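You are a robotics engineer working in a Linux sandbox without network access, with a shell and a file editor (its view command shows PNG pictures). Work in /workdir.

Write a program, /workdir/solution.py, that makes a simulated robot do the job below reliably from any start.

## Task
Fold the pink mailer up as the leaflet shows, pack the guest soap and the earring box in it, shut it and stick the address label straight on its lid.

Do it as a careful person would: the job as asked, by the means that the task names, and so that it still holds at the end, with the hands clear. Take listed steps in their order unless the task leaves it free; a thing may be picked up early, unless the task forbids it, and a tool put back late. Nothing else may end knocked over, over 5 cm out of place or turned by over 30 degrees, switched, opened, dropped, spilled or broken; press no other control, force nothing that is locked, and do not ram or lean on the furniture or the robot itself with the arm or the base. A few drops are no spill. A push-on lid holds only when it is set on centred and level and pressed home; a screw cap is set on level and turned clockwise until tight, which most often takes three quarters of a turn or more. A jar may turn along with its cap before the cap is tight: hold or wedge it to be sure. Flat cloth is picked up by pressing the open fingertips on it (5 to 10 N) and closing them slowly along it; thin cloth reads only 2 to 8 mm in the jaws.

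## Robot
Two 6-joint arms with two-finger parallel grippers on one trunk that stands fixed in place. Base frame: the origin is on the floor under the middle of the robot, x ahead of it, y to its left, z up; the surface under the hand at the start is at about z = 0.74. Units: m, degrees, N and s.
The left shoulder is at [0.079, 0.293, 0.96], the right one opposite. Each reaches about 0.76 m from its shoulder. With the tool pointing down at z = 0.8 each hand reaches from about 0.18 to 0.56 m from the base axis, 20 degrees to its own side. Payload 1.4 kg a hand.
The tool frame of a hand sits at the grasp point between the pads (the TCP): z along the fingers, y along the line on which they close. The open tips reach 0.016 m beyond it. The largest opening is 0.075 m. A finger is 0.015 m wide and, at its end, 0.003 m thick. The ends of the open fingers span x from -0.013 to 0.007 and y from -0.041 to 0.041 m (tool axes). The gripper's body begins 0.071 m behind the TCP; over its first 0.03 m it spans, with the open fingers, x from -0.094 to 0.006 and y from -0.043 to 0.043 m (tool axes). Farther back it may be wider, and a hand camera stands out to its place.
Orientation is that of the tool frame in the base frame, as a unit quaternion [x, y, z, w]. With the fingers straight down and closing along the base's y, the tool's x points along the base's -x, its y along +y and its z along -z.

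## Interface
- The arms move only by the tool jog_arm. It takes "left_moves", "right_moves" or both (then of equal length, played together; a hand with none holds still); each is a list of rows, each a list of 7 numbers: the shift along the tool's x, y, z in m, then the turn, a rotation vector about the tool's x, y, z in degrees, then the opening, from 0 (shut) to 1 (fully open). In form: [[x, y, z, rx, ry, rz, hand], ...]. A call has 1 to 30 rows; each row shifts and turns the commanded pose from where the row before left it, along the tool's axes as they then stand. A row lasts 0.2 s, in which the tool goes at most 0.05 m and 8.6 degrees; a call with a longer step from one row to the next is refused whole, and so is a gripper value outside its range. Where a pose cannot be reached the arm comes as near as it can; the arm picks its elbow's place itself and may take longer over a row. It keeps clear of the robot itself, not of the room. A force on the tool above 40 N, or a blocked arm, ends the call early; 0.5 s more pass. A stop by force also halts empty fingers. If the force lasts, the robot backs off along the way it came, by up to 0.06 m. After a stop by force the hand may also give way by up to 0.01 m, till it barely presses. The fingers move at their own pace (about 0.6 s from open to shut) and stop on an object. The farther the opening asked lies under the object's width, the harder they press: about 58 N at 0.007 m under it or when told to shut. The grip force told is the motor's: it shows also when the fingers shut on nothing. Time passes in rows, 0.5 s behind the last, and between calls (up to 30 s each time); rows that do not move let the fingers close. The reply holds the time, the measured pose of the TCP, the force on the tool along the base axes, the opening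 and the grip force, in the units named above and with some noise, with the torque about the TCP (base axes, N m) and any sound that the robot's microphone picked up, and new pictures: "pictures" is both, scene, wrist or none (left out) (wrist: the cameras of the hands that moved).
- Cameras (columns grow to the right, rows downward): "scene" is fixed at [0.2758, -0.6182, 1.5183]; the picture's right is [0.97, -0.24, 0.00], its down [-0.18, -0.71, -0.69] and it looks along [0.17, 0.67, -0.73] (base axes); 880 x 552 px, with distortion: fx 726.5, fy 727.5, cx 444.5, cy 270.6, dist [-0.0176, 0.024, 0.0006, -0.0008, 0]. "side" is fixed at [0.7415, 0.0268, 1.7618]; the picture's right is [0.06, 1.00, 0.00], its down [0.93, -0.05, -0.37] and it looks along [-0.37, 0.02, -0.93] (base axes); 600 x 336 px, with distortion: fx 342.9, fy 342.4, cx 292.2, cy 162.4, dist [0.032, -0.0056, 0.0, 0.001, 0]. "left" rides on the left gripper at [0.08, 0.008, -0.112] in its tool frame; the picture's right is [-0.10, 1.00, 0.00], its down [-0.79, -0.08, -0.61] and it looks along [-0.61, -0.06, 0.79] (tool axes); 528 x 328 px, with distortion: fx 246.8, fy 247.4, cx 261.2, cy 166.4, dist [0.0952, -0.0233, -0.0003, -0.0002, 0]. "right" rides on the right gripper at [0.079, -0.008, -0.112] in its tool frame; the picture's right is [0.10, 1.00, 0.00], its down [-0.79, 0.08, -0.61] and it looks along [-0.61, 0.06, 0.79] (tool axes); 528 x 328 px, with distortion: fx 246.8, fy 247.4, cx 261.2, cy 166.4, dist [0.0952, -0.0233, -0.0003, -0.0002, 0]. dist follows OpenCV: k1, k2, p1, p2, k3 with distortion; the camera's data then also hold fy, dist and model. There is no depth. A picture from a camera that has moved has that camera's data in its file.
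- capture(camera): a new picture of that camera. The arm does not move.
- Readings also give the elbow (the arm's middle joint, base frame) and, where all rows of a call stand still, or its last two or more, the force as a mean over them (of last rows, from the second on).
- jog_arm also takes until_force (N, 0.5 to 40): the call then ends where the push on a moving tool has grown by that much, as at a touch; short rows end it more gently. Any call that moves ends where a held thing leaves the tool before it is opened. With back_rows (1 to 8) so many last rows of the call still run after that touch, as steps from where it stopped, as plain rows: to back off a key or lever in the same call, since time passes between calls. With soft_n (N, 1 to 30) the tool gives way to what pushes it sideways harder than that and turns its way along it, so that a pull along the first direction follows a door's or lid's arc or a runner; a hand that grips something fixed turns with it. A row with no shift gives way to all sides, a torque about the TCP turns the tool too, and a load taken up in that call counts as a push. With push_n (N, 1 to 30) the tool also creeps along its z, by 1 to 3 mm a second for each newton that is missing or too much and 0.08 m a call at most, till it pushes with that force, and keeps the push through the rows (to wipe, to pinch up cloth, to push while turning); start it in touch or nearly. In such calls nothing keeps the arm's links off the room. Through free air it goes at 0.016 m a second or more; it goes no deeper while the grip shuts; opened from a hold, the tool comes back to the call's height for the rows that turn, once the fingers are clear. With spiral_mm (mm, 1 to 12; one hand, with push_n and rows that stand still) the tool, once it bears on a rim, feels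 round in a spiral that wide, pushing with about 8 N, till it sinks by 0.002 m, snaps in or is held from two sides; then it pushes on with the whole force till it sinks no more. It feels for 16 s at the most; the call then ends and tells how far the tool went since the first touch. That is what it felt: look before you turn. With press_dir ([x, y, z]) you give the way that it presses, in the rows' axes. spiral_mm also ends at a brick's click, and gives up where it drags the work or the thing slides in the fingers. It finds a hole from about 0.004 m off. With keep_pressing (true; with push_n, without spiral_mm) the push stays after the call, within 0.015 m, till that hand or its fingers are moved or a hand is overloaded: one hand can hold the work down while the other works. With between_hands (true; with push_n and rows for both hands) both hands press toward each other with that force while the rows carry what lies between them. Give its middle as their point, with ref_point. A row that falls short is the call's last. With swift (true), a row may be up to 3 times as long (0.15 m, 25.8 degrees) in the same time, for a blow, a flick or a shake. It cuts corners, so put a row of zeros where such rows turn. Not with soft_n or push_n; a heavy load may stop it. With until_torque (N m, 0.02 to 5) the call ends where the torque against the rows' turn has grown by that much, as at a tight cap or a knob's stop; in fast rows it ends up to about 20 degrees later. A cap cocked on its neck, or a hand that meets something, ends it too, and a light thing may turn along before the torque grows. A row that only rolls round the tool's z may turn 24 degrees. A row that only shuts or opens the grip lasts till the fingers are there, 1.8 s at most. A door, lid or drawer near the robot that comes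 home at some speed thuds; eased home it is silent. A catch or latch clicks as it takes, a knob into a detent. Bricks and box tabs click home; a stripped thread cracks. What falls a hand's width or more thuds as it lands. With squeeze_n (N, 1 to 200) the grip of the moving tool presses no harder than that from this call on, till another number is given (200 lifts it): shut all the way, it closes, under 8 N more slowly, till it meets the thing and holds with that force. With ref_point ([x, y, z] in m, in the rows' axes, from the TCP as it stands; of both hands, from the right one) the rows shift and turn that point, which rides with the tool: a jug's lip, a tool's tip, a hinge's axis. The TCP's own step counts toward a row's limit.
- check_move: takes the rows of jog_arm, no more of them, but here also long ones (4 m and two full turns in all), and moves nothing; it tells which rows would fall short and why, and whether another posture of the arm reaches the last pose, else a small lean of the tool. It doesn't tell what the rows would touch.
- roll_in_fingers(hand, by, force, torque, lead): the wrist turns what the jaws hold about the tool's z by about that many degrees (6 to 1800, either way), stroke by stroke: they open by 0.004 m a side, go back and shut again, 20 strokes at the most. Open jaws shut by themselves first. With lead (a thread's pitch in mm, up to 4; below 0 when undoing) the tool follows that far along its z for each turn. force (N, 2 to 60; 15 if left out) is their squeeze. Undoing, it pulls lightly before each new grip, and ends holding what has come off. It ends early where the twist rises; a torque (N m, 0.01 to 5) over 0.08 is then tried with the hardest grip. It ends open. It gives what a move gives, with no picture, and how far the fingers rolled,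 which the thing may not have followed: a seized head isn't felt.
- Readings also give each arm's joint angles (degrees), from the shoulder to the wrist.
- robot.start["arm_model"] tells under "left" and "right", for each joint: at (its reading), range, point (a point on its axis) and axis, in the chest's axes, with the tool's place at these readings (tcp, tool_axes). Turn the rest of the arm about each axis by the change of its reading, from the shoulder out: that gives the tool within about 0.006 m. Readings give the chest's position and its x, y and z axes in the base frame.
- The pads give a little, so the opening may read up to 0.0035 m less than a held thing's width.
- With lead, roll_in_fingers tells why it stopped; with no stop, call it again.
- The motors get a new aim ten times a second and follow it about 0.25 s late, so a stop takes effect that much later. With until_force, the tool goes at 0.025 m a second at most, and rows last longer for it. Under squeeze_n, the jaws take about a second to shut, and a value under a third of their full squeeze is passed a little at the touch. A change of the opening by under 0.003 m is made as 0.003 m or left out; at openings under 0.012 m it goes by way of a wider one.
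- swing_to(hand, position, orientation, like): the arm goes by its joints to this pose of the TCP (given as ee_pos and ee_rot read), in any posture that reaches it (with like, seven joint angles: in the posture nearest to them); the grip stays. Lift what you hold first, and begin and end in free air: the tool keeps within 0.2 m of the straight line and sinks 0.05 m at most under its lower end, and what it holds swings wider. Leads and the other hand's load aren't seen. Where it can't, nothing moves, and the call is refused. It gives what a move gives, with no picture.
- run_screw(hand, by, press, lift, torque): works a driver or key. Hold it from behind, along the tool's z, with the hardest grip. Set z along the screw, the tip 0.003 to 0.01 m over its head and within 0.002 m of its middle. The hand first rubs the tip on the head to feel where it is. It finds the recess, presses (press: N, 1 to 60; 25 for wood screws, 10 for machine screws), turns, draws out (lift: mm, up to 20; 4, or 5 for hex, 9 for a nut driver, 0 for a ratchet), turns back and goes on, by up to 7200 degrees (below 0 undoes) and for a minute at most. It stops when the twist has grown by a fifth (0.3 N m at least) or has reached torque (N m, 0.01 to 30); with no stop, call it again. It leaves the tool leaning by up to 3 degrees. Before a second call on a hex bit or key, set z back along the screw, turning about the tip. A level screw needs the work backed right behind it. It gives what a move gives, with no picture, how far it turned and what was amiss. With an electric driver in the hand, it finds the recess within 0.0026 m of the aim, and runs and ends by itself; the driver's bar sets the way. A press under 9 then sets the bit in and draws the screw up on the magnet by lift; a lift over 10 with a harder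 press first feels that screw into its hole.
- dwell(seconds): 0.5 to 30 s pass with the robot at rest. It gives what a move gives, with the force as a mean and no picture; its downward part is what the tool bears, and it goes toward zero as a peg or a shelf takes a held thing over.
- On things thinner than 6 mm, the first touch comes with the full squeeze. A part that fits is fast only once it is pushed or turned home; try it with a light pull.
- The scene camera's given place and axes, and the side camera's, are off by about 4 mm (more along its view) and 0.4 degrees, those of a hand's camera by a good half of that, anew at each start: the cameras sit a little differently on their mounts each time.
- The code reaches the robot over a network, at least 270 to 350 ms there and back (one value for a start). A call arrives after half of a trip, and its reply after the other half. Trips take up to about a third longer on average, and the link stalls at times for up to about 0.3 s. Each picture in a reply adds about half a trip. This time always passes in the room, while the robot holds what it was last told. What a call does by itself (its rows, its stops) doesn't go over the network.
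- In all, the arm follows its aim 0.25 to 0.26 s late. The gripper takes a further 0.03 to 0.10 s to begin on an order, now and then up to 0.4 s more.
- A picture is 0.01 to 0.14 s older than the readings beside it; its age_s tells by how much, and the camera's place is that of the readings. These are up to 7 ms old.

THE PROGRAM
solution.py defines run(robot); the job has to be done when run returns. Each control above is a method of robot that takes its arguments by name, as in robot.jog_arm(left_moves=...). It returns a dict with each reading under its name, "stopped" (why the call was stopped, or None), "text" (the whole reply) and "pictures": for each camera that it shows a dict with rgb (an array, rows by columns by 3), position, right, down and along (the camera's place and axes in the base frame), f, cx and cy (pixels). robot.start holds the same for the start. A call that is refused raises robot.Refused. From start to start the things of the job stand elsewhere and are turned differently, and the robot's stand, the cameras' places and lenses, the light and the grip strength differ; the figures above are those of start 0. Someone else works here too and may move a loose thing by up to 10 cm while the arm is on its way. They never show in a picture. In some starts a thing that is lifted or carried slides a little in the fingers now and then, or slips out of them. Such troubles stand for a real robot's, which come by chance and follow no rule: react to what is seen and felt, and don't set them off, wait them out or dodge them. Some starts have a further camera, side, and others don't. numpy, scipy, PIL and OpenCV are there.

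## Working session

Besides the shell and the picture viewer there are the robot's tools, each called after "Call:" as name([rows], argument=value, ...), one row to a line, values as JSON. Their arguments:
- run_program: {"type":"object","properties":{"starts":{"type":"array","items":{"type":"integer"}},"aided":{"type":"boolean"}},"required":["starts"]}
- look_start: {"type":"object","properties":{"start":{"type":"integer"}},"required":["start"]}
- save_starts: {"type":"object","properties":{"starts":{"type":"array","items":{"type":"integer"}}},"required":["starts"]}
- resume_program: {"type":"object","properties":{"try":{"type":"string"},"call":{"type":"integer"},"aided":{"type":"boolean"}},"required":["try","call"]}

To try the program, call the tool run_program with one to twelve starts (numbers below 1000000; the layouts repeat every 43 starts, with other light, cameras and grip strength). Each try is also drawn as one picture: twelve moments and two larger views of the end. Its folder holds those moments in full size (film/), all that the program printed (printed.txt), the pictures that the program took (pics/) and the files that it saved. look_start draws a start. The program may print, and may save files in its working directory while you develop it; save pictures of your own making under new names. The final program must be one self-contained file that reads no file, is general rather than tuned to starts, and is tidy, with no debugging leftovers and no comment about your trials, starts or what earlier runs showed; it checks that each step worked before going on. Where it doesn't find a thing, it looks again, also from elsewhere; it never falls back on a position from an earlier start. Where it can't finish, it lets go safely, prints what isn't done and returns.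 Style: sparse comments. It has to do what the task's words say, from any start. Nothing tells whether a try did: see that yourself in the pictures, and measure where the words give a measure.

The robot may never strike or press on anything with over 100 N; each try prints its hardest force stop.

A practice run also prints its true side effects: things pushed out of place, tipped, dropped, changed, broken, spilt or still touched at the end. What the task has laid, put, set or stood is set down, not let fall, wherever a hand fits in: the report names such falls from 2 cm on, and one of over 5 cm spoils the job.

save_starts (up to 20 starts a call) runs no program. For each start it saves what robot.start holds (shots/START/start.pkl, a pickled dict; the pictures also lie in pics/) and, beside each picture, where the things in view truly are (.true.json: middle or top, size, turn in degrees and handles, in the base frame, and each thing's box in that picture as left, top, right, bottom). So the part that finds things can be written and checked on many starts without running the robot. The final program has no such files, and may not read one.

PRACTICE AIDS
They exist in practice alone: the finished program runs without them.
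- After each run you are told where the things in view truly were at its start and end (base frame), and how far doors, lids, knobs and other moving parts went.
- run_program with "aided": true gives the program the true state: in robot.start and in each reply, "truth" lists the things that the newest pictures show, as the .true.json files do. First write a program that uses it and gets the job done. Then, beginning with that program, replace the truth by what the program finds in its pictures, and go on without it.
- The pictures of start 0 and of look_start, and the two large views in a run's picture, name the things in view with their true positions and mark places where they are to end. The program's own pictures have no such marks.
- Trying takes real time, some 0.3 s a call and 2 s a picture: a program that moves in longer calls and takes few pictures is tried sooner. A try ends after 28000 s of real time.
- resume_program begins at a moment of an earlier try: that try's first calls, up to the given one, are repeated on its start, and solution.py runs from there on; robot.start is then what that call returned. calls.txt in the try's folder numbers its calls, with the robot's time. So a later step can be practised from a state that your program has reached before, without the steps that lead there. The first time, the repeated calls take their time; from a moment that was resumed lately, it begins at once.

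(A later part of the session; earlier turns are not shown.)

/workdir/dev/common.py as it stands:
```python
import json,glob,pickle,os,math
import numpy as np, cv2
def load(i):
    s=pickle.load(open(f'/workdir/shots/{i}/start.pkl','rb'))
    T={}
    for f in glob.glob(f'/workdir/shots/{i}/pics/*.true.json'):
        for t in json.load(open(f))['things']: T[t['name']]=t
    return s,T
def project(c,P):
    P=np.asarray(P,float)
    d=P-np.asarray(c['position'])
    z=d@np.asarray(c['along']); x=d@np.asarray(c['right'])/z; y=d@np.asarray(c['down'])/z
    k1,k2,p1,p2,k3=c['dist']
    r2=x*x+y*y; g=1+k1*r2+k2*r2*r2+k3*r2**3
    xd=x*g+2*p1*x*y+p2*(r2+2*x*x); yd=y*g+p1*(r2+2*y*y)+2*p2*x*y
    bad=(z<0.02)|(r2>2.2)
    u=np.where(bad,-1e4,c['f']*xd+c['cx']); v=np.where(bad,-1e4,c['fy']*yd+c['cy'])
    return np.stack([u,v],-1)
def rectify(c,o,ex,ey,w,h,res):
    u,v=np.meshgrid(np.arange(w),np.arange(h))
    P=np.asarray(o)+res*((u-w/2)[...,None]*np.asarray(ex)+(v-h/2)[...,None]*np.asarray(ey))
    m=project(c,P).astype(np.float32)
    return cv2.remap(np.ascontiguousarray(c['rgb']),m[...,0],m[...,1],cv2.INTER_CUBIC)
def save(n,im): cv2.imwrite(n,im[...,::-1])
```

```bash
cd /workdir; for s in 055_start101 055_start107 055_start87 056_start138 056_start141; do echo $s; grep -n "roll_side\|first_side\|shut_on_side\|stroke_side\|trim_back\|build_walls" runs/$s/log.txt | head -12 | sed -E 's/ (LBE|LFE|RBE|RFE|LWg|RWg|T|RW|RT|RI|L)=-?[0-9]+//g; s/ +/ /g' | cut -c1-190; done
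```

```text
055_start101
136:132 352s trim_back:438 r[87.8 22.6 40.2] F[ 1 -4 13] w2.1 M(-6,17,0) B=87 F=93 LT=1
139:135 358s roll_side:480 l[-197.7 18.6 52. ] F[-1 0 2] w0.0 M(-6,17,0) B=87 F=93 LI=1 LT=1 LW=33
140:136 363s roll_side:484 l[-81.2 22.1 64.2] F[-3 -2 4] w70.1 M(-6,17,0) LI=13 LT=56 LW=90
141:137 366s roll_side:487 l[-77. 27.2 34. ] F[-1 0 1] w34.7 M(-6,20,-2) LI=67 LT=80 LW=89
142:138 374s roll_side:488 l[-82.6 21.9 29.7] F[1 1 0] w25.2 M(-6,19,-1) LI=70 LT=90 LW=89
145:141 376s build_walls:541 r[87. 18.3 37.7] F[ 0 -1 17] w2.1 M(-7,17,0) LI=70 LT=90 LW=89
146:142 379s shut_on_side:495 l[-88.1 17.7 26.1] F[2 5 4] w8.4 M(-6,18,-1) LI=111 LT=69 LW=90
147:143 381s stroke_side:504 l[-88.9 19.6 27.7] F[ 1 0 -1] w9.0 M(-6,18,0) LI=111 LT=69 LW=90
148:144 384s stroke_side:508 l[-88.6 17.4 23.1] F[-1 -3 14] w9.2 M(-6,18,0) LI=100 LT=81 LW=90 !! heard: click
149:145 386s stroke_side:508 l[-89.1 16.7 15.8] F[ 0 -3 14] w9.2 M(-6,18,0) LI=100 LT=81 LW=90
150:146 389s stroke_side:510 l[-87.4 17.7 17.4] F[-1 -3 9] w8.4 M(-6,18,0) LI=100 LT=81 LW=90
154:150 397s roll_side:480 r[195.3 18.3 48.2] F[ 1 -2 4] w0.0 M(-7,17,0) B=90 F=91 LI=100 LT=81 LW=90
055_start107
134:131 355s trim_back:438 r[88.6 20.9 43.1] F[1 0 7] w2.0 M(-6,-3,-0) B=87 F=92 LT=1
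137:134 362s roll_side:480 l[-197. 20.7 50.9] F[-2 1 1] w0.0 M(-6,-3,1) B=87 LI=1 LT=1 LW=34
138:135 366s roll_side:484 l[-82. 24.8 62.3] F[-2 -2 3] w70.3 M(-6,-4,2) LI=12 LT=57 LW=90
139:136 375s roll_side:487 l[-79.7 29. 31.3] F[ 0 -1 3] w35.2 M(-5,-4,2) LI=68 LT=79 LW=88
140:137 377s roll_side:488 l[-85. 25.9 28.8] F[ 2 2 -2] w23.8 M(-5,-4,2) LI=73 LT=88 LW=89
143:140 380s build_walls:541 r[87.2 17.2 40.3] F[1 0 9] w2.0 M(-6,-4,1) LI=73 LT=88 LW=89
144:141 383s shut_on_side:495 l[-90.7 23.8 26.6] F[-2 0 10] w8.5 M(-5,-4,2) LI=111 LT=69 LW=90
145:142 385s stroke_side:504 l[-90. 25. 28.4] F[ 0 -1 1] w9.0 M(-5,-4,2) LI=111 LT=69 LW=90
146:143 387s stroke_side:508 l[-91.5 23.7 23.3] F[-2 -1 15] w9.2 M(-5,-4,2) LI=99 LT=81 LW=90 !! heard: click
147:144 390s stroke_side:508 l[-92.5 23.1 16. ] F[ 0 1 14] w9.2 M(-5,-4,2) LI=99 LT=81 LW=90
148:145 392s stroke_side:510 l[-93. 25.8 17.2] F[ 0 -6 13] w8.5 M(-5,-4,1) LI=99 LT=81 LW=90
152:149 400s roll_side:480 r[197.3 18.6 52.1] F[2 0 2] w0.0 M(-6,-2,1) B=90 F=91 LI=99 LT=81 LW=90
055_start87
150:145 371s roll_side:480 l[-197. 18.8 49. ] F[-1 0 3] w0.0 M(14,1,-3,t1) B=88 LI=1 LT=1 LW=33
151:146 376s roll_side:484 l[-80.3 21. 62.4] F[-3 -1 4] w70.0 M(14,1,-3,t1) LI=12 LT=58 LW=90
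152:147 379s roll_side:487 l[-73.6 27.5 33.7] F[-2 -2 3] w35.3 M(15,2,-4) LI=42 LT=99 LW=90
153:148 386s roll_side:488 l[-80.2 23.3 29.1] F[1 1 0] w25.2 M(15,1,-3) LI=58 LT=99 LW=90
156:151 390s build_walls:541 r[104. 21.2 28.6] F[-1 2 10] w2.2 M(14,1,-3,t1) LI=61 LT=98 LW=90
157:152 392s shut_on_side:495 l[-86.8 18.6 25.1] F[3 4 7] w8.4 M(15,1,-3) LI=111 LT=70 LW=90
158:153 394s stroke_side:504 l[-86.9 20.5 27.2] F[ 0 -2 1] w9.0 M(15,1,-3) LI=110 LT=70 LW=90
159:154 397s stroke_side:508 l[-86.8 18.6 21.7] F[-1 -1 12] w9.2 M(15,1,-3) LI=109 LT=72 LW=90
160:155 399s stroke_side:508 l[-87.1 17.2 14.1] F[ 1 1 11] w9.2 M(15,1,-3) LI=106 LT=74 LW=90
161:156 401s stroke_side:510 l[-84.6 18.2 15.5] F[-1 -3 10] w8.4 M(15,1,-3) LI=106 LT=75 LW=90
163:158 408s shut_on_side:495 l[-87.2 14.8 32.5] F[4 4 0] w9.0 M(15,1,-3,t1) LI=101 LT=79 LW=90
164:159 410s stroke_side:504 l[-87.8 15.3 33.2] F[4 4 0] w9.0 M(15,1,-3,t1) LI=101 LT=79 LW=90
056_start138
183:129 403s roll_side:544 l[-194.5 19.2 51.2] F[-1 0 3] w0.0 M(0,13,-1) B=88 F=93 LI=1 LT=1 LW=34
184:130 407s roll_side:548 l[-80.3 24.2 60. ] F[-2 -1 2] w69.8 M(0,12,-1) LI=12 LT=65 LW=90
185:131 411s roll_side:551 l[-77.2 30.2 32. ] F[-2 -1 3] w33.5 M(1,14,-2) LI=75 LT=76 LW=89
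189:134 416s first_side:614 r[90.1 20.4 32.6] F[ 1 3 16] w2.2 M(1,12,-0) LI=80 LT=84 LW=89
190:135 418s shut_on_side:574 l[-88.8 21.5 24.6] F[3 3 8] w8.3 M(1,13,-0) LI=111 LT=69 LW=90
191:136 420s stroke_side:580 l[-89.6 23.4 25.9] F[-3 -5 4] w9.0 M(1,13,-0) LI=111 LT=69 LW=90
192:137 423s stroke_side:584 l[-89.2 21.7 20.7] F[-2 -3 17] w9.0 M(1,13,-0) LI=110 LT=70 LW=90
193:138 425s stroke_side:584 l[-89.8 21.1 15.7] F[-2 -2 18] w9.0 M(1,13,-0) LI=108 LT=72 LW=90
194:139 427s stroke_side:586 l[-89.4 23.2 17.3] F[-3 -7 14] w8.3 M(1,13,-1) LI=108 LT=73 LW=90
196:141 433s shut_on_side:574 l[-89.9 18. 31. ] F[2 5 0] w8.6 M(1,13,-1) LI=108 LT=72 LW=90
197:142 435s stroke_side:580 l[-88.5 18. 31.7] F[-1 -1 1] w8.6 M(1,13,-1) LI=108 LT=72 LW=90
198:143 437s stroke_side:584 l[-89.2 14.6 26.4] F[-3 -5 17] w11.9 M(2,13,-1) LI=104 LT=76 LW=90
056_start141
144:100 347s roll_side:544 l[-191.5 21.4 62.5] F[-1 0 3] w0.0 M(-3,5,0) B=91 F=91 LI=1 LT=1 LW=34
145:101 351s roll_side:548 l[-81.8 26.4 65.3] F[-2 -1 3] w69.8 M(-3,5,1) LI=13 LT=52 LW=90
146:102 355s roll_side:551 l[-73.6 31.1 36.1] F[2 3 2] w35.0 M(-2,4,1) LI=43 LT=99 LW=90
150:105 360s first_side:614 r[87.9 23.8 35.4] F[ 0 5 14] w2.0 M(-3,8,-0) LI=59 LT=99 LW=90
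151:106 363s shut_on_side:574 l[-86.3 23.6 29.8] F[3 5 5] w8.6 M(-2,4,2) LI=111 LT=69 LW=90
152:107 365s stroke_side:580 l[-85.8 25. 31.3] F[-1 1 -1] w9.0 M(-2,3,2) LI=111 LT=69 LW=90
153:108 367s stroke_side:584 l[-88.1 23.8 26. ] F[-1 -1 13] w9.2 M(-2,3,2) LI=111 LT=69 LW=90
154:109 369s stroke_side:584 l[-88.5 22.7 19.1] F[ 1 2 12] w9.2 M(-2,3,2) LI=110 LT=70 LW=90
155:110 371s stroke_side:586 l[-88.2 26.1 20.2] F[ 0 -3 7] w8.4 M(-2,4,2) LI=110 LT=70 LW=90
157:112 378s shut_on_side:574 l[-87.2 20.6 38.2] F[1 2 2] w9.0 M(-2,4,2) LI=111 LT=69 LW=90
158:113 380s stroke_side:580 l[-86.8 21.1 39. ] F[2 3 0] w9.0 M(-2,4,2) LI=111 LT=69 LW=90
159:114 383s stroke_side:584 l[-90.7 19.4 33.8] F[ 0 -3 17] w11.6 M(-2,4,2) LI=111 LT=69 LW=90
```

```bash
cd /workdir; for d in runs/056_*; do echo "$d $(grep -E '^[0-9]+ [0-9]+s' $d/log.txt | tail -1 | cut -d' ' -f1,2) $(grep '^wall' $d/log.txt) $(grep '^##' $d/log.txt | awk '{printf "%s:%s ", $2,$3}')"; done; for d in runs/055_*; do echo "$d $(grep -E '^[0-9]+ [0-9]+s' $d/log.txt | tail -1 | cut -d' ' -f1,2) $(grep '^wall' $d/log.txt)"; done; ls runs/056_start135; head -c 600 runs/056_start135/calls.txt
```

```text
runs/056_start131 176 508s wall 4711 prepare:24s arrange:74s make_creases:256s make_walls:491s FAILED:fill 
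runs/056_start134 180 520s wall 4589 prepare:27s arrange:44s make_creases:257s make_walls:504s FAILED:fill 
runs/056_start135 286 856s wall 6446 prepare:24s arrange:50s make_creases:269s make_walls:435s fill:502s FAILED:shut 
runs/056_start138 232 686s wall 4691 prepare:30s arrange:102s make_creases:355s make_walls:513s FAILED:fill 
runs/056_start141 169 520s wall 4672 prepare:24s arrange:83s make_creases:304s make_walls:505s FAILED:fill 
runs/056_start143 111 340s wall 2423 prepare:23s arrange:59s FAILED:make_creases 
runs/056_start146 233 643s wall 4910 prepare:27s arrange:96s make_creases:308s make_walls:501s fill:567s FAILED:shut 
runs/056_start151 182 508s wall 4846 prepare:27s arrange:54s make_creases:245s make_walls:491s FAILED:fill 
runs/056_start156 194 536s wall 4702 prepare:23s arrange:62s make_creases:251s make_walls:504s FAILED:fill 
runs/056_start158 199 528s wall 4614 prepare:26s arrange:94s make_creases:277s make_walls:512s FAILED:fill 
runs/056_start164 103 311s wall 2276 prepare:24s arrange:122s FAILED:make_creases 
runs/056_start169 299 867s wall 6198 prepare:23s arrange:162s make_creases:388s make_walls:548s fill:616s FAILED:shut 
runs/055_start101 261 690s wall 4001
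runs/055_start105 255 688s wall 4091
runs/055_start107 246 663s wall 3769
runs/055_start112 38 101s wall 336
runs/055_start116 184 457s wall 2148
runs/055_start119 242 614s wall 3565
runs/055_start122 81 164s wall 568
runs/055_start87 173 434s wall 2245
runs/055_start89 252 647s wall 3376
runs/055_start93 76 143s wall 429
runs/055_start94 68 143s wall 461
runs/055_start96 323 802s wall 4434
calls.txt
film.png
log.txt
printed.txt
sights.pkl
solution.py
states.pkl
1 2.4 s jog_arm
2 5.6 s jog_arm
3 9.8 s jog_arm
4 13.9 s jog_arm
5 17.7 s jog_arm
6 20.0 s jog_arm
7 23.7 s jog_arm
8 27.4 s jog_arm
9 31.4 s jog_arm
10 32.1 s capture
11 32.6 s capture
12 35.1 s jog_arm
13 38.3 s jog_arm
14 42.0 s jog_arm
15 44.4 s jog_arm
16 46.9 s jog_arm
17 50.0 s jog_arm
18 54.0 s jog_arm
19 58.4 s jog_arm
20 62.7 s jog_arm
21 64.8 s jog_arm
22 67.3 s jog_arm
23 71.4 s jog_arm
24 75.4 s jog_arm
25 80.0 s jog_arm
26 84.4 s jog_arm
27 86.5 s jog_arm
28 88.9 s jog_arm
29 93.0 s jog_arm
30 98.0 s jog_arm
31 100.1 s jog_arm
32 100.7 s capture
33 107.8 s jog_arm
34 109.0 s jog_
```

```bash
cd /workdir; python3 dev/show.py 056_start143 60-100 | cut -c1-210 | tail -32; python3 dev/show.py 056_start138 175-215 | cut -c1-200 | tail -36
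```

```text
67 214s fold_front_ear:458 l[-111 -43 84] F[0 0 -2] w45 M(-9,13,0) F=81 LFE=92
68 218s retreat:277 M(-9,13,0)  | seeF 0.77 0.5s [ 0 -1  0]
69 222s watch:234 l[-47 18 7] F[0 0 21] w0 r[201 -15 166] F[0 -4 0] w0 M(-8,8,0)  | see 0.81 0.0s [ 0 -1  0]
70 231s fold_front_ear:454 r[55 -50 31] F[4 -2 2] w7 M(-8,9,2) F=90 RFE=172
71 234s fold_front_ear:458 r[110 -50 84] F[-1 0 -3] w56 M(-8,9,2) F=82 RFE=94
72 237s retreat:277 M(-9,8,2)  | seeF 0.75 0.2s [ 1 -1  0]
73 243s take_back_ear:466 r[88 70 45] F[3 -5 0] w2 M(-9,8,1) 
74 245s watch:234 r[89 70 44] F[-1 5 6] w2 M(-6,14,-1)  | see 0.83 0.0s [-1 -1  0]
76 248s square:489 r[87 58 96] F[0 1 -2] w36 M(-6,12,1,t21) 
77 252s retreat:277 M(-6,12,1,t21)  | seeF 0.89 0.2s [1 0 0]
78 257s watch:234 l[-200 -45 169] F[0 -1 -1] w0 r[24 82 5] F[0 0 14] w0 M(-8,14,0,t26) L=7 | see 0.71 0.0s [ 0 -1  1] B:3/-1 L:0/7
79 264s crease_side:432 l[-80 30 157] F[-2 -4 0] w75 M(-7,15,0,t26) LI=7 LT=8 LW=74 RW=3
80 265s crease_side:432 l[-80 30 157] F[-3 -5 -1] w75 M(-7,14,0,t25) 
81 267s crease_side:434 l[-172 33 157] F[0 1 -3] w75 M(-7,14,0,t24) B=24 LI=1 LT=1
82 270s retreat:277 M(-6,12,0,t20) LW=36 RW=1 | seeF 0.88 0.4s [0 0 1]
83 276s watch:234 l[-28 85 8] F[0 1 18] w0 r[202 -37 167] F[0 -1 1] w0 M(-6,14,1,t24)  | see 0.71 0.0s [ 3  1 -1] L:0/6
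84 280s crease_side:432 r[200 -28 47] F[0 0 12] w74 M(-9,12,1,t24) STOP row 16 R at 5 
TROUBLE stopped in row 16 (right hand): the force on the tool passed its limit at 59 N (the readings
85 284s retreat:277 M(-9,10,2,t20) 
86 286s settle:842 l[-199 -46 170] F[0 0 2] w0 r[199 -32 165] F[0 -2 -1] w0 M(-9,10,2,t20) 
87 287s settle:842 l[-199 -46 169] F[0 0 2] w0 r[200 -32 166] F[1 0 -3] w0 M(-9,10,2,t20)  | seeF 0.88 0.2s [ 0 -1  0]
90 292s watch:234 l[-28 84 8] F[-3 -3 17] w0 r[200 -32 168] F[2 2 0] w0 M(-6,14,1,t24)  | see 0.73 0.0s [ 3  0 -1] L:0/6
91 297s crease_side:432 r[196 -26 50] F[1 0 3] w75 M(-10,13,1,t24) STOP row 16 R at 4 
TROUBLE stopped in row 16 (right hand): the force on the tool passed its limit at 40 N (the readings
92 301s retreat:277 M(-10,11,2,t20) 
93 303s settle:842 l[-198 -48 170] F[-1 -1 1] w0 r[200 -32 167] F[0 -3 -1] w0 M(-10,11,2,t20) 
94 304s settle:842 l[-198 -47 170] F[0 -2 1] w0 r[200 -31 167] F[1 -4 -1] w0 M(-10,11,2,t20)  | seeF 0.87 0.4s [0 0 0]
97 309s watch:234 l[-28 83 8] F[1 2 18] w0 r[201 -33 167] F[0 0 0] w0 M(-7,14,1,t24)  | see 0.72 0.0s [ 4  0 -1] L:0/6
98 314s crease_side:432 r[197 -27 46] F[0 -2 15] w74 M(-10,13,1,t24) STOP row 17 R at 5 
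TROUBLE stopped in row 17 (right hand): the force on the tool passed its limit at 57 N (the readings
99 318s retreat:277 M(-10,11,2,t20) 
100 320s settle:842 l[-197 -50 176] F[0 0 0] w0 r[199 -32 165] F[0 1 -1] w0 M(-10,11,2,t20) 
182 534s seek:1038 l[-289 -6 196] F[-1 4 0] w0 M(1,12,-1)  | find soap 0.81 [-1 -4  0]
183 539s take:811 l[-286 18 42] F[0 0 2] w75 M(1,12,-1)  | find soap 0.15 [ -1 -12  27]
184 540s seek:1037 l[-288 26 127] F[0 1 -2] w75 M(1,12,-1) 
185 544s seek:1038 l[-289 -8 196] F[-1 1 -2] w0 M(1,12,-1)  | find soap 0.81 [-1 -4  0]
186 548s take:811 l[-286 17 42] F[2 -3 2] w75 M(1,12,-1)  | find soap 0.18 [ -1 -12  27]
187 550s seek:1037 l[-289 21 123] F[0 1 -2] w75 M(1,12,-1) 
188 553s seek:1038 l[-289 -7 198] F[-1 -3 -2] w0 M(1,12,-1)  | find soap 0.81 [ 0 -4 -1]
TROUBLE the guest soap does not stay put ['pack:864', 'take:818']
189 557s retreat:277 M(1,12,-1)  | seeF 0.74 0.0s [ 2 -2  0] | find soap -0.00 [-68 430 -53] | find soap -0.00 [-68 430 -53]
190 559s pack:861 r[346 -18 172] F[-1 -2 0] w75 M(0,12,-0) 
191 562s take:811 l[-287 16 44] F[-1 1 1] w75 M(0,12,-0)  | find soap 0.20 [ 1 -4  5]
192 564s seek:1037 l[-289 20 126] F[-1 0 -2] w75 M(0,12,-0) 
193 568s seek:1038 l[-290 -9 196] F[-1 3 -1] w0 M(0,12,-0)  | find soap 0.80 [-1 -4  0]
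194 572s take:811 l[-287 17 43] F[0 -1 3] w75 M(0,12,-0)  | find soap 0.19 [ -1 -12  27]
195 574s seek:1037 l[-289 20 125] F[0 1 -1] w75 M(0,12,-0) 
196 577s seek:1038 l[-290 -8 196] F[0 3 -1] w0 M(0,12,-0)  | find soap 0.80 [-1 -4  0]
197 581s take:811 l[-288 17 44] F[1 1 2] w75 M(0,12,-0)  | find soap 0.22 [-1 -8 17]
198 583s seek:1037 l[-290 22 126] F[-1 1 -3] w75 M(0,12,-0) 
199 586s seek:1038 l[-290 -8 196] F[-1 0 -2] w0 M(0,12,-0)  | find soap 0.81 [-1 -4  0]
200 590s take:811 l[-287 16 42] F[1 -1 1] w75 M(0,12,-0)  | find soap 0.19 [ -1 -12  27]
201 592s seek:1037 l[-289 20 125] F[0 0 -2] w75 M(0,12,-0) 
202 596s seek:1038 l[-290 -8 196] F[0 3 -1] w0 M(0,12,-0)  | find soap 0.80 [-1 -4  0]
TROUBLE the guest soap does not stay put ['pack:864', 'take:818']
203 599s retreat:277 M(0,12,-0)  | seeF 0.74 0.0s [ 2 -2  0] | find soap -0.00 [-68 430 -53] | find soap -0.00 [-68 430 -53]
204 602s pack:861 r[348 -19 172] F[0 1 1] w75 M(1,12,-1) 
205 605s take:811 l[-287 16 42] F[1 -1 2] w75 M(1,12,-1)  | find soap 0.24 [ 1 -5  6]
206 606s seek:1037 l[-288 21 124] F[0 1 -2] w75 M(1,12,-1) 
207 610s seek:1038 l[-290 -8 196] F[0 -2 -3] w0 M(1,12,-1)  | find soap 0.81 [-1 -4  0]
208 614s take:811 l[-286 16 42] F[1 0 2] w75 M(1,12,-1)  | find soap 0.19 [ 1 -6  7]
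209 616s seek:1037 l[-288 21 126] F[0 1 -1] w75 M(1,12,-1) 
210 619s seek:1038 l[-291 -8 197] F[0 -2 -3] w0 M(1,12,-1)  | find soap 0.81 [ 0 -4  0]
211 623s take:811 l[-287 15 42] F[0 0 2] w75 M(1,12,-1)  | find soap 0.20 [ -4  -4 -33]
212 625s seek:1037 l[-289 19 123] F[0 1 -3] w75 M(1,12,-1) 
213 628s seek:1038 l[-291 -9 194] F[-1 1 -2] w0 M(1,12,-1)  | find soap 0.80 [-1 -4  0]
214 633s take:811 l[-287 17 43] F[0 0 2] w75 M(1,12,-1)  | find soap 0.21 [ -1 -12  27]
215 634s seek:1037 l[-290 21 124] F[0 1 -3] w75 M(1,12,-1) 
```

```bash
cd /workdir; for s in 135 138 146 169 164 158 141; do echo $s; grep -B1 "   find" runs/056_start$s/log.txt | grep -v '^--' | awk '/^[0-9]/{t=$3} /find/{printf "%s:%s %s %s%s%s | ", t,$2,$3,$4,$5,$6}' | sed 's/:[0-9]*:/:/g' | cut -c1-520; echo; done; sed -n '/^def find_block/,/^def table_edge/p' dev/core.py; sed -n '/^class View/,/def pixels/p' dev/core.py; grep -n "^KINDS\|^COLOURS\|^CARD_TINT" -A8 dev/core.py | head -30
```

```text
135
survey:soap 0.75 [0-5 | survey:box 0.80 [-712] | survey:label 0.79 [-311] | survey:soap -0.00 [38134784] | survey:soap -0.00 [38134784] | take:soap 0.88 [-121] | take:soap 0.58 [14-2-4] | take:box -0.03 [178-420 | take:box -0.03 [178-420 | take:box 0.82 [-120] | take:box 0.78 [-4104] | 

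138
survey:soap 0.65 [-3-40] | seek:soap 0.81 [0-4 | seek:box 0.62 [231] | seek:box 0.84 [21 | seek:label 0.73 [314 | take:box 0.79 [-220] | take:soap -0.00 [-68429-53] | take:soap -0.00 [-68429-53] | take:soap 0.24 [1-5 | seek:soap 0.82 [-1-40] | take:soap 0.21 [-1-817] | seek:soap 0.81 [-1-40] | take:soap 0.15 [-1-12 | seek:soap 0.81 [-1-40] | take:soap 0.18 [-1-12 | seek:soap 0.81 [0-4 | seek:soap -0.00 [-68430-53] | seek:soap -0.00 [-68430-53] | take:soap 0.20 [1-4 | seek:soap 0.80 [-1-40] | take:soap 0.19 [-1-12 |

146
survey:soap 0.81 [24-8-2] | survey:box 0.76 [-1631] | survey:label 0.72 [320] | seek:label 0.74 [-100] | take:soap 0.90 [0-3 | take:soap 0.86 [0-2 | take:soap 0.85 [111] | take:box 0.83 [101] | take:box 0.83 [0-1 | take:soap -0.00 [242-210 | take:soap -0.00 [242-210 | take:soap 0.81 [0-1 | take:soap 0.58 [21-4-7] | take:box -0.03 [-307382-19] | take:box -0.03 [-307382-19] | take:box 0.71 [3-2 | take:box 0.75 [3-8 | 

169
survey:soap 0.79 [2-1 | survey:box 0.77 [-30-1] | survey:label 0.78 [38 | take:soap 0.89 [2-1 | take:box 0.81 [-20-1] | take:soap -0.00 [-486-16558] | take:soap -0.00 [-486-16558] | take:soap 0.81 [101] | take:soap 0.58 [-133-11] | take:box -0.03 [324-465 | take:box -0.03 [324-465 | take:box 0.78 [-20-2] | take:box 0.78 [-3163] | 

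164
survey:soap 0.80 [-400] | survey:box 0.88 [0-3 | survey:label 0.75 [-11-2-1] | take:box 0.89 [0-3 | 

158
survey:soap 0.85 [-9-5-2] | survey:box 0.79 [-19121] | survey:label 0.71 [-12103] | seek:label 0.78 [312] | take:soap 0.86 [4-3 | take:soap 0.89 [4-2 | 

141
survey:soap 0.82 [2-2 | survey:box 0.81 [3-1 | survey:label 0.85 [-1-11] | take:box 0.70 [1-2 | take:box 0.87 [-110] | 

def find_block(views, kind, size, base, centre, half, yaws=range(0, 180, 10)):
    """The score and pose of a block of that kind and size, standing at height base within half of centre."""
    grid, shape = table_grid(centre, half + 50, 4, base), rectangle(size[0] / 2, size[1] / 2)
    seen = np.array([evidence(view, kind, grid, size[2]) for view in views])
    seen = np.clip((seen + 0.5 * (seen > 0)).sum(0), -1, 1)
    seen[(grid[..., 0] > FAR) | (grid[..., 0] < NEAR)] = -1
    score, P = match(seen, grid, [shape], yaws, 10)
    corners = [(x, y, base + z) for x, y in shape for z in (0, size[2])]
    views = [(view, view.marks(kind)) for view in views if np.nan_to_num(view.sample(view.marks(kind), view.project(at(P, [Z * (base + size[2])])))) > 0]

    def overlap(P):
        total = 0
        for view, marks in views:
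            outline = cv2.convexHull(np.round(16 * view.project(at(P, corners))).astype(np.int32))
            total += marks[cv2.fillConvexPoly(np.zeros(marks.shape, np.uint8), outline, 1, shift=4) > 0].sum()
        return total

    return score, climb(overlap, P, (3, 1.5, 0.7), 1.5)


def table_edge(views):
class View:
    """A picture, with its colours taken relative to the flat card's (tint)."""

    def __init__(self, picture, tint=CARD_TINT):
        self.rgb = np.ascontiguousarray(picture["rgb"])
        axes = np.stack([picture["right"], picture["down"], picture["along"]], 1)
        self.T = pose(1000 * np.asarray(picture["position"]), Rotation.from_matrix(axes).as_matrix())
        self.focal = vec(picture["f"], picture.get("fy", picture["f"]))
        self.centre = vec(picture["cx"], picture["cy"])
        self.dist = list(picture.get("dist", [0.0] * 5))
        self.log = np.log(cv2.GaussianBlur(self.rgb.astype(np.float32), (0, 0), 0.7) + 12) - np.float32(tint)
        self.light, green, blue = cv2.split(self.log)
        self.red, self.pink = self.light - green, blue - green
        self.magenta = self.red + 0.55 * self.pink + 0.15
        self.card = np.where(self.rgb[..., 0] > 247, np.maximum(self.magenta, self.pink + 0.12), self.magenta)
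        self.shown = np.clip(np.maximum((self.light + 0.85) / 0.2, self.card / 0.05 - 0.6), 0, 1) * (self.rgb[..., 1] < 244)

    def colour(self, kind):
        """A picture that is above zero where it shows that kind of thing."""
        if kind == "card":
            return self.card
        if kind == "wood":
            return np.minimum(0.09 - abs(self.red + 0.12), -0.23 - self.pink)
        white = np.minimum(self.pink + 0.19, self.red + 0.42)
        if kind == "paper":
            return np.minimum(white, self.light + 0.75)
        if kind == "earring box":
            image = np.minimum(-0.33 - self.magenta, self.pink + 0.27)
        elif kind == "guest soap":
            image = np.minimum(np.maximum(-0.455 - self.pink, -0.245 - self.magenta), -0.22 - self.pink)
        else:
            image = np.minimum(np.minimum(white, -0.06 - self.magenta), self.light + 0.45)
        return cv2.morphologyEx(image, cv2.MORPH_CLOSE, np.ones((7, 7), np.uint8))

    def marks(self, kind):
        """+1 on that kind of thing, -1 on anything else, 0 where it is too dark or bright to tell."""
        return np.where(self.colour(kind) > 0, 1, -self.shown).astype(np.float32)

    def pixels(self, P):
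237:CARD_TINT = vec(5.32, 5.04, 5.07)
238-
239-
240-# ---------------------------------------------------------------- pictures
241-
242-class View:
243-    """A picture, with its colours taken relative to the flat card's (tint)."""
244-
245-    def __init__(self, picture, tint=CARD_TINT):
```

```bash
cd /workdir; grep -n "^##\|^84 \|^91 \|^98 " runs/056_start143/log.txt | cut -c1-250; tail -30 runs/056_start143/printed.txt | cut -c1-300; python3 - <<'E'
import sys; sys.path.insert(0,'dev')
import common,pickle,numpy as np
st,T=common.load(14)
for k,v in T.items():
    if 'mailer ' not in k: print(k,v.get('centre'),v.get('size'),v.get('yaw'))
E
```

```text
13:## prepare 23s [287.9 -12. ] -127 167.0 [600.2 -94.2]
30:## arrange 59s [332.6 -34.8] -98 [345. -40.]
118:84 280s crease_side:432 r[200.1 -28.4  46.9] F[ 0  0 12] w74.5 M(-9,12,1,t24) B=24 LBE=91 LFE=92 LW=36 LWg=0 L=6 RBE=90 RFE=94 RI=0 RT=0 RW=2 STOP row 16 (right hand): the force on the tool passed its limit at 5
128:91 297s crease_side:432 r[196.5 -26.2  50.2] F[1 0 3] w74.7 M(-10,13,1,t24) B=24 LBE=91 LFE=92 LW=36 LWg=0 L=6 RBE=90 RFE=94 RI=0 RT=0 RW=2 STOP row 16 (right hand): the force on the tool passed its limit at 4
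138:98 314s crease_side:432 r[196.7 -26.9  46.4] F[ 0 -2 15] w74.2 M(-10,13,1,t24) B=24 LBE=91 LFE=92 LW=36 LWg=0 L=6 RBE=90 RFE=94 RI=0 RT=0 RW=2 STOP row 17 (right hand): the force on the tool passed its limit at 5
157:## FAILED make_creases
pink mailer [0.297, -0.007, 0.741] [0.186, 0.103, 0.003] -126.0
guest soap [0.485, 0.228, 0.749] [0.07, 0.045, 0.018] -101.0
earring box [0.32, 0.229, 0.749] [0.05, 0.05, 0.018] 180.0
address label [0.365, -0.405, 0.815] [0.09, 0.066, 0.0] -56.0
```

View /workdir/runs/056_start143/film.png

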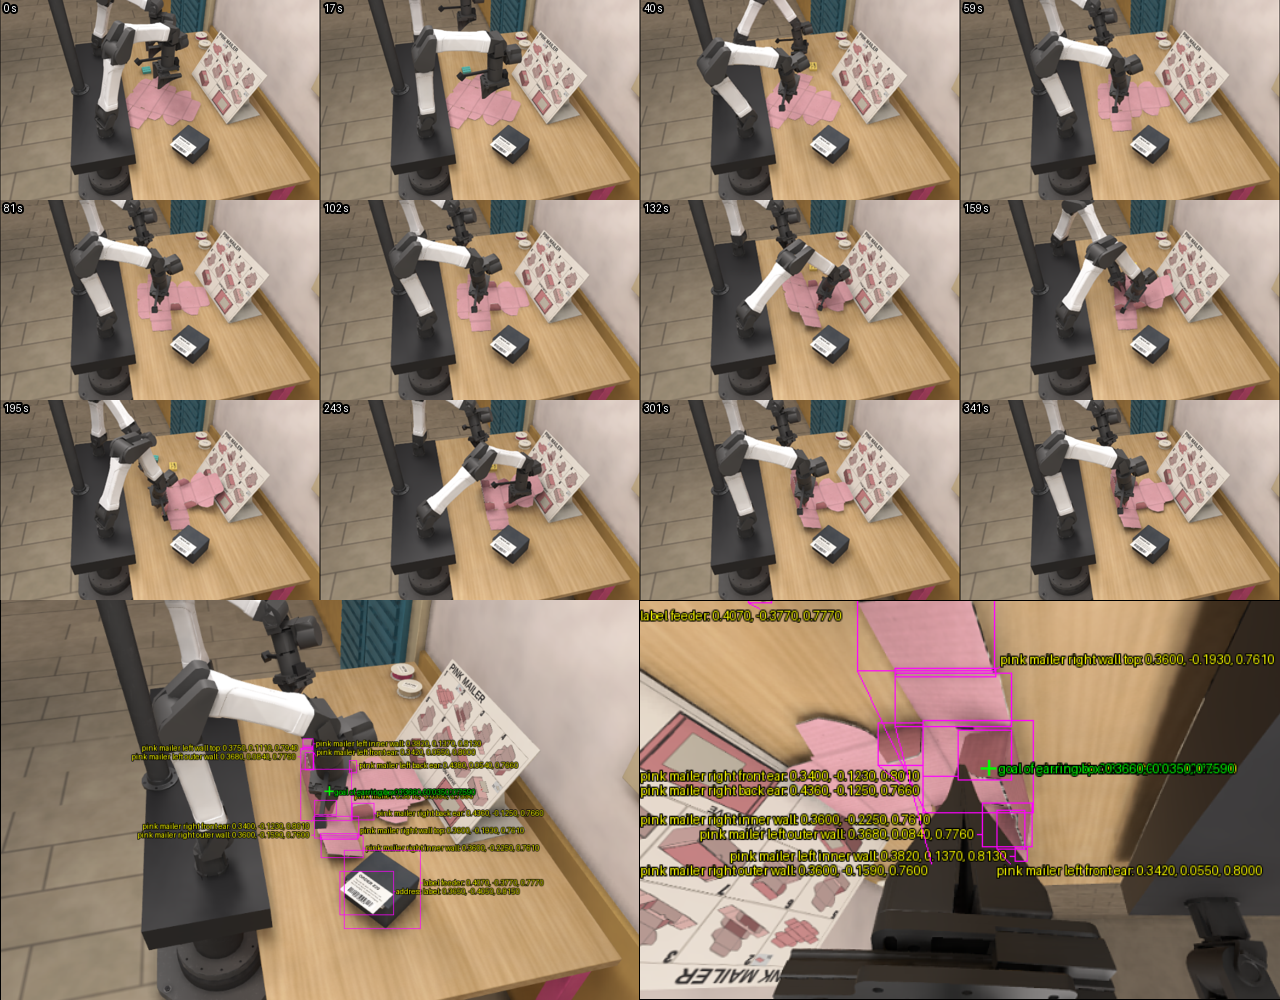

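```bash
cd /workdir; n=$(grep -B30 '^## fill' runs/056_start169/log.txt | grep -E '^[0-9]+ ' | tail -1 | cut -d' ' -f1); python3 dev/show.py 056_start169 $n-299 | grep -v "settle:" | cut -c1-215
```

```text
== 056_start169

211 616s retreat:277 M(2,18,-0)  | seeF 0.78 0.0s [-1 -2 -1] | find box 0.78 [-3 16  3] | inside HELPED (np.float64(11.950687323925763), np.float64(1.086771588587169)) (np.float64(28.091900232512174), np.float64(4.6
## fill 616s [403.9  26.9] -95 | SWEEP 125
212 621s watch:234 l[-64 53 106] F[1 -6 1] w2 M(0,16,-1) soap(-36,3,11,90,t0) L=-0 | see 0.74 0.0s [ 1 -1  0]
214 626s sweep_flap:683 l[-65 56 106] F[-4 -5 -1] w2 r[27 52 197] F[4 2 0] w49 M(-0,18,-4) soap(-37,7,11,87,t0) box(27,5,11,88,t0) L=3 LWg=2 T=33
215 628s chase:327 l[-64 58 106] F[-2 -9 -1] w2 r[27 46 195] F[3 5 1] w49 M(1,19,-5) soap(-36,8,11,86,t0) box(28,6,11,87,t0) T=40
216 631s sweep_flap:688 l[-64 58 106] F[-1 5 1] w2 r[35 40 134] F[0 0 2] w48 M(2,22,-1) soap(-34,9,11,90,t0) box(30,10,11,90,t0) L=1 T=35
217 634s fold_tuck:701 l[-63 56 106] F[0 0 0] w2 r[25 35 239] F[1 0 -4] w53 M(2,20,-1) soap(-34,6,11,90,t0) box(30,8,11,91,t0) 
218 637s leave:694 l[-147 54 151] F[0 -2 -2] w44 M(2,20,-1) 
219 641s retreat:277 M(2,20,-1)  | seeF 0.81 0.5s [ 1 -3 -1] | SWEEP 125
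220 647s watch:234 l[-64 52 107] F[0 0 2] w2 M(-1,17,-0)  | see 0.74 0.0s [ 4  2 -2]
222 654s sweep_flap:688 l[-64 54 107] F[2 -5 1] w2 r[31 37 139] F[0 -2 4] w48 M(0,20,-1) soap(-36,6,11,91,t0) box(28,8,11,91,t0) T=122
223 657s fold_tuck:701 l[-64 53 107] F[1 -4 1] w2 r[24 36 240] F[-2 4 0] w52 M(-1,18,-1) soap(-37,4,11,91,t0) box(27,7,11,91,t0) T=66
224 661s leave:694 l[-147 50 150] F[1 -2 -1] w47 M(-1,18,-1) 
225 665s retreat:277 M(-1,18,-1)  | seeF 0.84 0.6s [ 1 -2  0]
226 670s watch:234 l[-64 49 107] F[0 3 2] w2 M(-1,15,0) soap(-37,1,11,91,t0) box(27,4,11,91,t0) B=91 | see 0.68 0.1s [3 2 0]
228 679s sweep_flap:688 l[-63 49 108] F[-3 3 2] w2 r[62 42 107] F[2 -1 2] w47 M(-1,16,-0) soap(-37,1,11,90,t0) box(28,4,11,91,t0) RWg=125
229 681s fold_wing:710 l[-66 49 108] F[-5 -3 2] w2 r[53 45 104] F[7 -6 5] w5 M(-5,15,-1) soap(-39,-1,11,89,t0) box(25,2,11,90,t0) RWg=172
230 685s leave:694 l[-147 47 151] F[1 0 -1] w46 M(-8,15,-2) soap(-43,1,11,88,t0) box(22,2,11,89,t0)  | see 0.65 0.1s [1 0 2]
233 692s sweep_flap:688 l[-63 44 108] F[0 -6 1] w48 r[51 44 106] F[2 2 -2] w5 M(-8,15,-3) soap(-43,0,11,89,t0) box(21,2,12,89,t0) LWg=134
234 694s fold_wing:710 l[-55 46 105] F[-7 -1 2] w6 r[52 44 105] F[5 -1 1] w5 M(-6,14,-2) soap(-41,-2,11,89,t0) box(23,-0,11,90,t0) LWg=172
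235 698s leave:694 r[152 32 109] F[-2 3 -1] w53 M(-0,17,1) soap(-36,0,11,92,t0) box(28,4,12,92,t0) RWg=103 | see 0.77 0.1s [ 2  3 -2] RWg:93/103
238 703s leave:694 l[-152 34 109] F[0 3 -2] w52 M(0,19,-1) soap(-35,2,11,90,t0) box(29,5,11,91,t0) LWg=102
239 706s retreat:277 l[-168 -95 195] F[0 2 0] w0 M(0,19,-1)  | seeF 0.81 0.7s [ 0 -3  0]
240 711s slide:956 l[-99 -3 50] F[-10 -3 10] w0 r[94 -3 50] F[8 -2 7] w0 M(-2,36,-3) soap(-38,21,11,89,t0) box(27,21,11,89,t0) 
241 713s watch:234 l[-98 11 50] F[-9 7 6] w0 r[96 0 49] F[6 3 6] w0 M(1,50,-4) soap(-36,34,11,87,t0) box(29,34,11,87,t0) LBE=91 LFE=91 RBE=91 | see 0.52 0.3s [-1 -8  1]
244 717s slide:972 l[-109 -21 48] F[1 2 1] w0 r[114 -25 46] F[-2 3 -2] w0 M(2,22,-1) box(30,8,11,89,t0) LBE=89 LFE=89
245 720s retreat:277 M(2,22,-1)  | seeF 0.71 0.0s [ 0 -2  0]
246 724s slide:956 l[-99 -3 51] F[-10 -5 10] w0 r[94 -4 50] F[8 -5 4] w0 M(-2,37,-2) soap(-38,19,11,89,t0) box(27,21,11,89,t0) LBE=91 LFE=91
247 726s watch:234 l[-96 13 50] F[-8 6 7] w0 r[97 -3 49] F[6 4 7] w0 M(3,50,-6) soap(-34,35,11,86,t0) box(32,33,11,86,t0)  | see 0.45 0.2s [  1 -36   5] HELPED
250 729s slide:972 l[-109 -33 49] F[1 4 -1] w0 r[114 -30 47] F[-2 4 -1] w0 M(0,15,0) soap(-36,-4,12,91,t0) box(29,1,12,91,t0) LBE=89 LFE=89
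251 732s retreat:277 l[-169 -102 195] F[-1 4 0] w0 M(0,15,0)  | seeF 0.72 0.0s [-1 -1  0]
252 736s slide:956 l[-99 -4 50] F[-10 -3 10] w0 r[94 -3 50] F[9 -4 4] w0 M(-3,36,-2) soap(-39,17,12,89,t0) box(27,19,12,88,t0) 
253 738s watch:234 l[-98 6 50] F[-8 7 5] w0 r[96 2 49] F[7 5 7] w0 M(1,45,-4) soap(-36,27,11,88,t0) box(29,28,11,88,t0) LBE=91 LFE=91 | see 0.77 0.3s [ 0 -3  0]
256 742s slide:972 l[-113 -27 46] F[1 3 -1] w0 r[110 -19 47] F[-3 3 0] w0 M(-1,18,-1) LBE=89 LFE=89
257 744s retreat:277 M(-1,17,0) soap(-37,-2,11,92,t0)  | seeF 0.72 0.0s [ 0 -2  0]
258 748s shut_lid:741 l[-43 55 159] F[-4 -1 11] w52 M(1,17,-1,t10) soap(-36,-0,21,91,t10) box(30,3,20,90,t10) B=89 F=90 T=107
259 751s shut_lid:744 l[-44 28 124] F[-1 2 11] w52 M(2,36,-1,t51) soap(-35,40,35,90,t51) box(31,47,27,90,t51) B=86 L=83 T=70
260 756s shut_lid:746 l[-48 7 115] F[-2 -6 0] w0 M(-1,47,-10) soap(-36,52,11,82,t0) box(32,53,11,81,t0) B=90 L=61 T=53
261 762s shut_lid:749 l[-48 -22 78] F[-1 0 3] w0 M(-0,49,-11) soap(-34,54,11,81,t0) box(34,54,11,80,t0) L=73 T=63 | see 0.52 0.6s [6 2 0] T:113/64
266 768s shut_lid:756 l[-47 -26 76] F[0 2 0] w0 r[54 -29 81] F[1 -1 2] w0 M(-4,54,-11) soap(-40,57,11,80,t0) box(32,58,11,79,t0) L=75 T=67
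267 771s shut_lid:758 l[-71 -47 109] F[2 4 -2] w14 M(-5,55,-11) 
268 774s shut_lid:761 r[57 -34 63] F[0 1 3] w0 M(-4,59,-8) soap(-40,60,11,83,t0) box(32,65,11,81,t0) T=69
269 776s press_lid:771 l[-50 -34 94] F[-1 -5 0] w0 r[57 -33 63] F[1 0 2] w0 M(-3,59,-8) 
270 779s press_lid:775 l[-51 -36 64] F[0 -2 2] w0 r[57 -40 60] F[1 1 2] w0 M(-3,60,-8) soap(-40,61,11,83,t0) box(32,66,11,82,t0) L=68 T=71
271 782s press_lid:778 l[-63 -47 52] F[0 -5 0] w0 r[81 -52 43] F[-2 1 1] w0 M(-4,61,-7) soap(-40,61,11,84,t0) T=66
272 785s press_lid:779 l[-63 -47 52] F[0 -5 1] w0 r[82 -52 42] F[-1 0 0] w0 M(-4,61,-7) 
273 787s press_lid:781 l[-53 -38 116] F[0 -1 -3] w0 r[57 -38 113] F[-3 2 -1] w0 M(-6,63,-8) soap(-43,63,11,83,t0) box(30,67,11,81,t0) L=46
274 790s retreat:277 l[-150 -123 195] F[-1 3 0] w0 M(-6,63,-8)  | seeF 0.73 1.2s [ 0 -1  0]
277 796s shut_lid:741 l[-46 -17 102] F[1 -6 1] w52 M(-0,26,-4) soap(-37,24,11,88,t0) box(36,34,11,86,t0) L=61 T=68
278 798s shut_lid:744 l[-46 -7 103] F[1 -8 0] w52 M(2,34,-7) soap(-35,33,11,85,t0) box(39,39,11,83,t0) 
279 803s shut_lid:746 l[-47 -4 102] F[1 2 1] w0 M(2,42,-10) soap(-34,43,11,82,t0) box(40,46,11,80,t0) L=69 T=66
280 810s shut_lid:749 l[-48 -25 77] F[0 5 0] w0 M(2,47,-12) soap(-35,47,11,80,t0) box(40,49,11,79,t0) T=68
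281 812s shut_lid:749 l[-48 -23 75] F[0 5 -1] w0 M(2,51,-13) soap(-34,52,11,79,t0) box(41,52,11,77,t0)  | see 0.70 0.6s [ 3  4 -1] T:116/69
286 819s shut_lid:756 l[-47 -25 77] F[0 0 1] w0 r[58 -28 79] F[2 0 3] w0 M(-14,66,-14) soap(-51,65,11,78,t0) box(30,67,11,76,t0) L=58 T=70
287 822s shut_lid:758 l[-72 -48 106] F[-1 6 -1] w14 M(-14,66,-14) soap(-51,66,11,78,t0) box(29,68,11,76,t0) 
288 824s shut_lid:761 r[61 -31 62] F[1 0 3] w0 M(-15,67,-14) soap(-52,67,11,78,t0) L=56
289 826s press_lid:771 l[-46 -30 94] F[2 -8 -1] w0 r[60 -31 62] F[1 0 2] w0 M(-15,67,-15) soap(-52,68,11,78,t0) box(28,68,11,76,t0) 
290 829s press_lid:775 l[-47 -41 57] F[-3 6 0] w0 r[60 -36 59] F[-1 0 1] w0 M(-16,68,-15) soap(-53,68,11,78,t0) box(27,69,11,76,t0) L=51 T=67
291 832s press_lid:778 l[-53 -65 35] F[0 -3 -2] w0 r[89 -45 39] F[-2 1 1] w0 M(-16,68,-15) 
292 853s press_lid:779 l[-53 -64 36] F[0 1 0] w0 r[90 -46 38] F[1 0 -1] w0 M(-16,68,-15) 
293 855s press_lid:781 l[-49 -42 109] F[1 -1 -2] w0 r[60 -35 112] F[-1 0 -4] w0 M(-16,68,-15) L=49
294 858s retreat:277 l[-95 -169 193] F[-3 5 2] w0 M(-16,68,-15)  | seeF 0.73 1.2s [ 0 -3  0]
TROUBLE a place is out of reach ['close_lid:790', 'shut_lid:740', 'arrive:58', 'cross:893']
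297 862s retreat:277 l[-55 -184 197] F[5 -7 -2] w0 r[168 99 196] F[6 -5 -2] w0 M(-8,14,-1)  | seeF 0.74 0.2s [1 0 0]
TROUBLE a place is out of reach ['close_lid:790', 'shut_lid:740', 'arrive:58', 'cross:893']
298 865s retreat:277 l[-54 -185 197] F[4 -6 -3] w0 r[168 100 196] F[6 -5 -2] w0 M(-9,12,-1)  | seeF 0.74 0.2s [1 0 0]
TROUBLE close lid failed: a place is out of reach ['shut:1125', 'until:1058']
## FAILED shut
299 867s retreat:277 l[-53 -185 197] F[5 -7 -3] w0 r[168 100 197] F[6 -5 -3] w0 M(-9,11,-1)  | seeF 0.73 0.0s [0 0 0]
wall 6198
```

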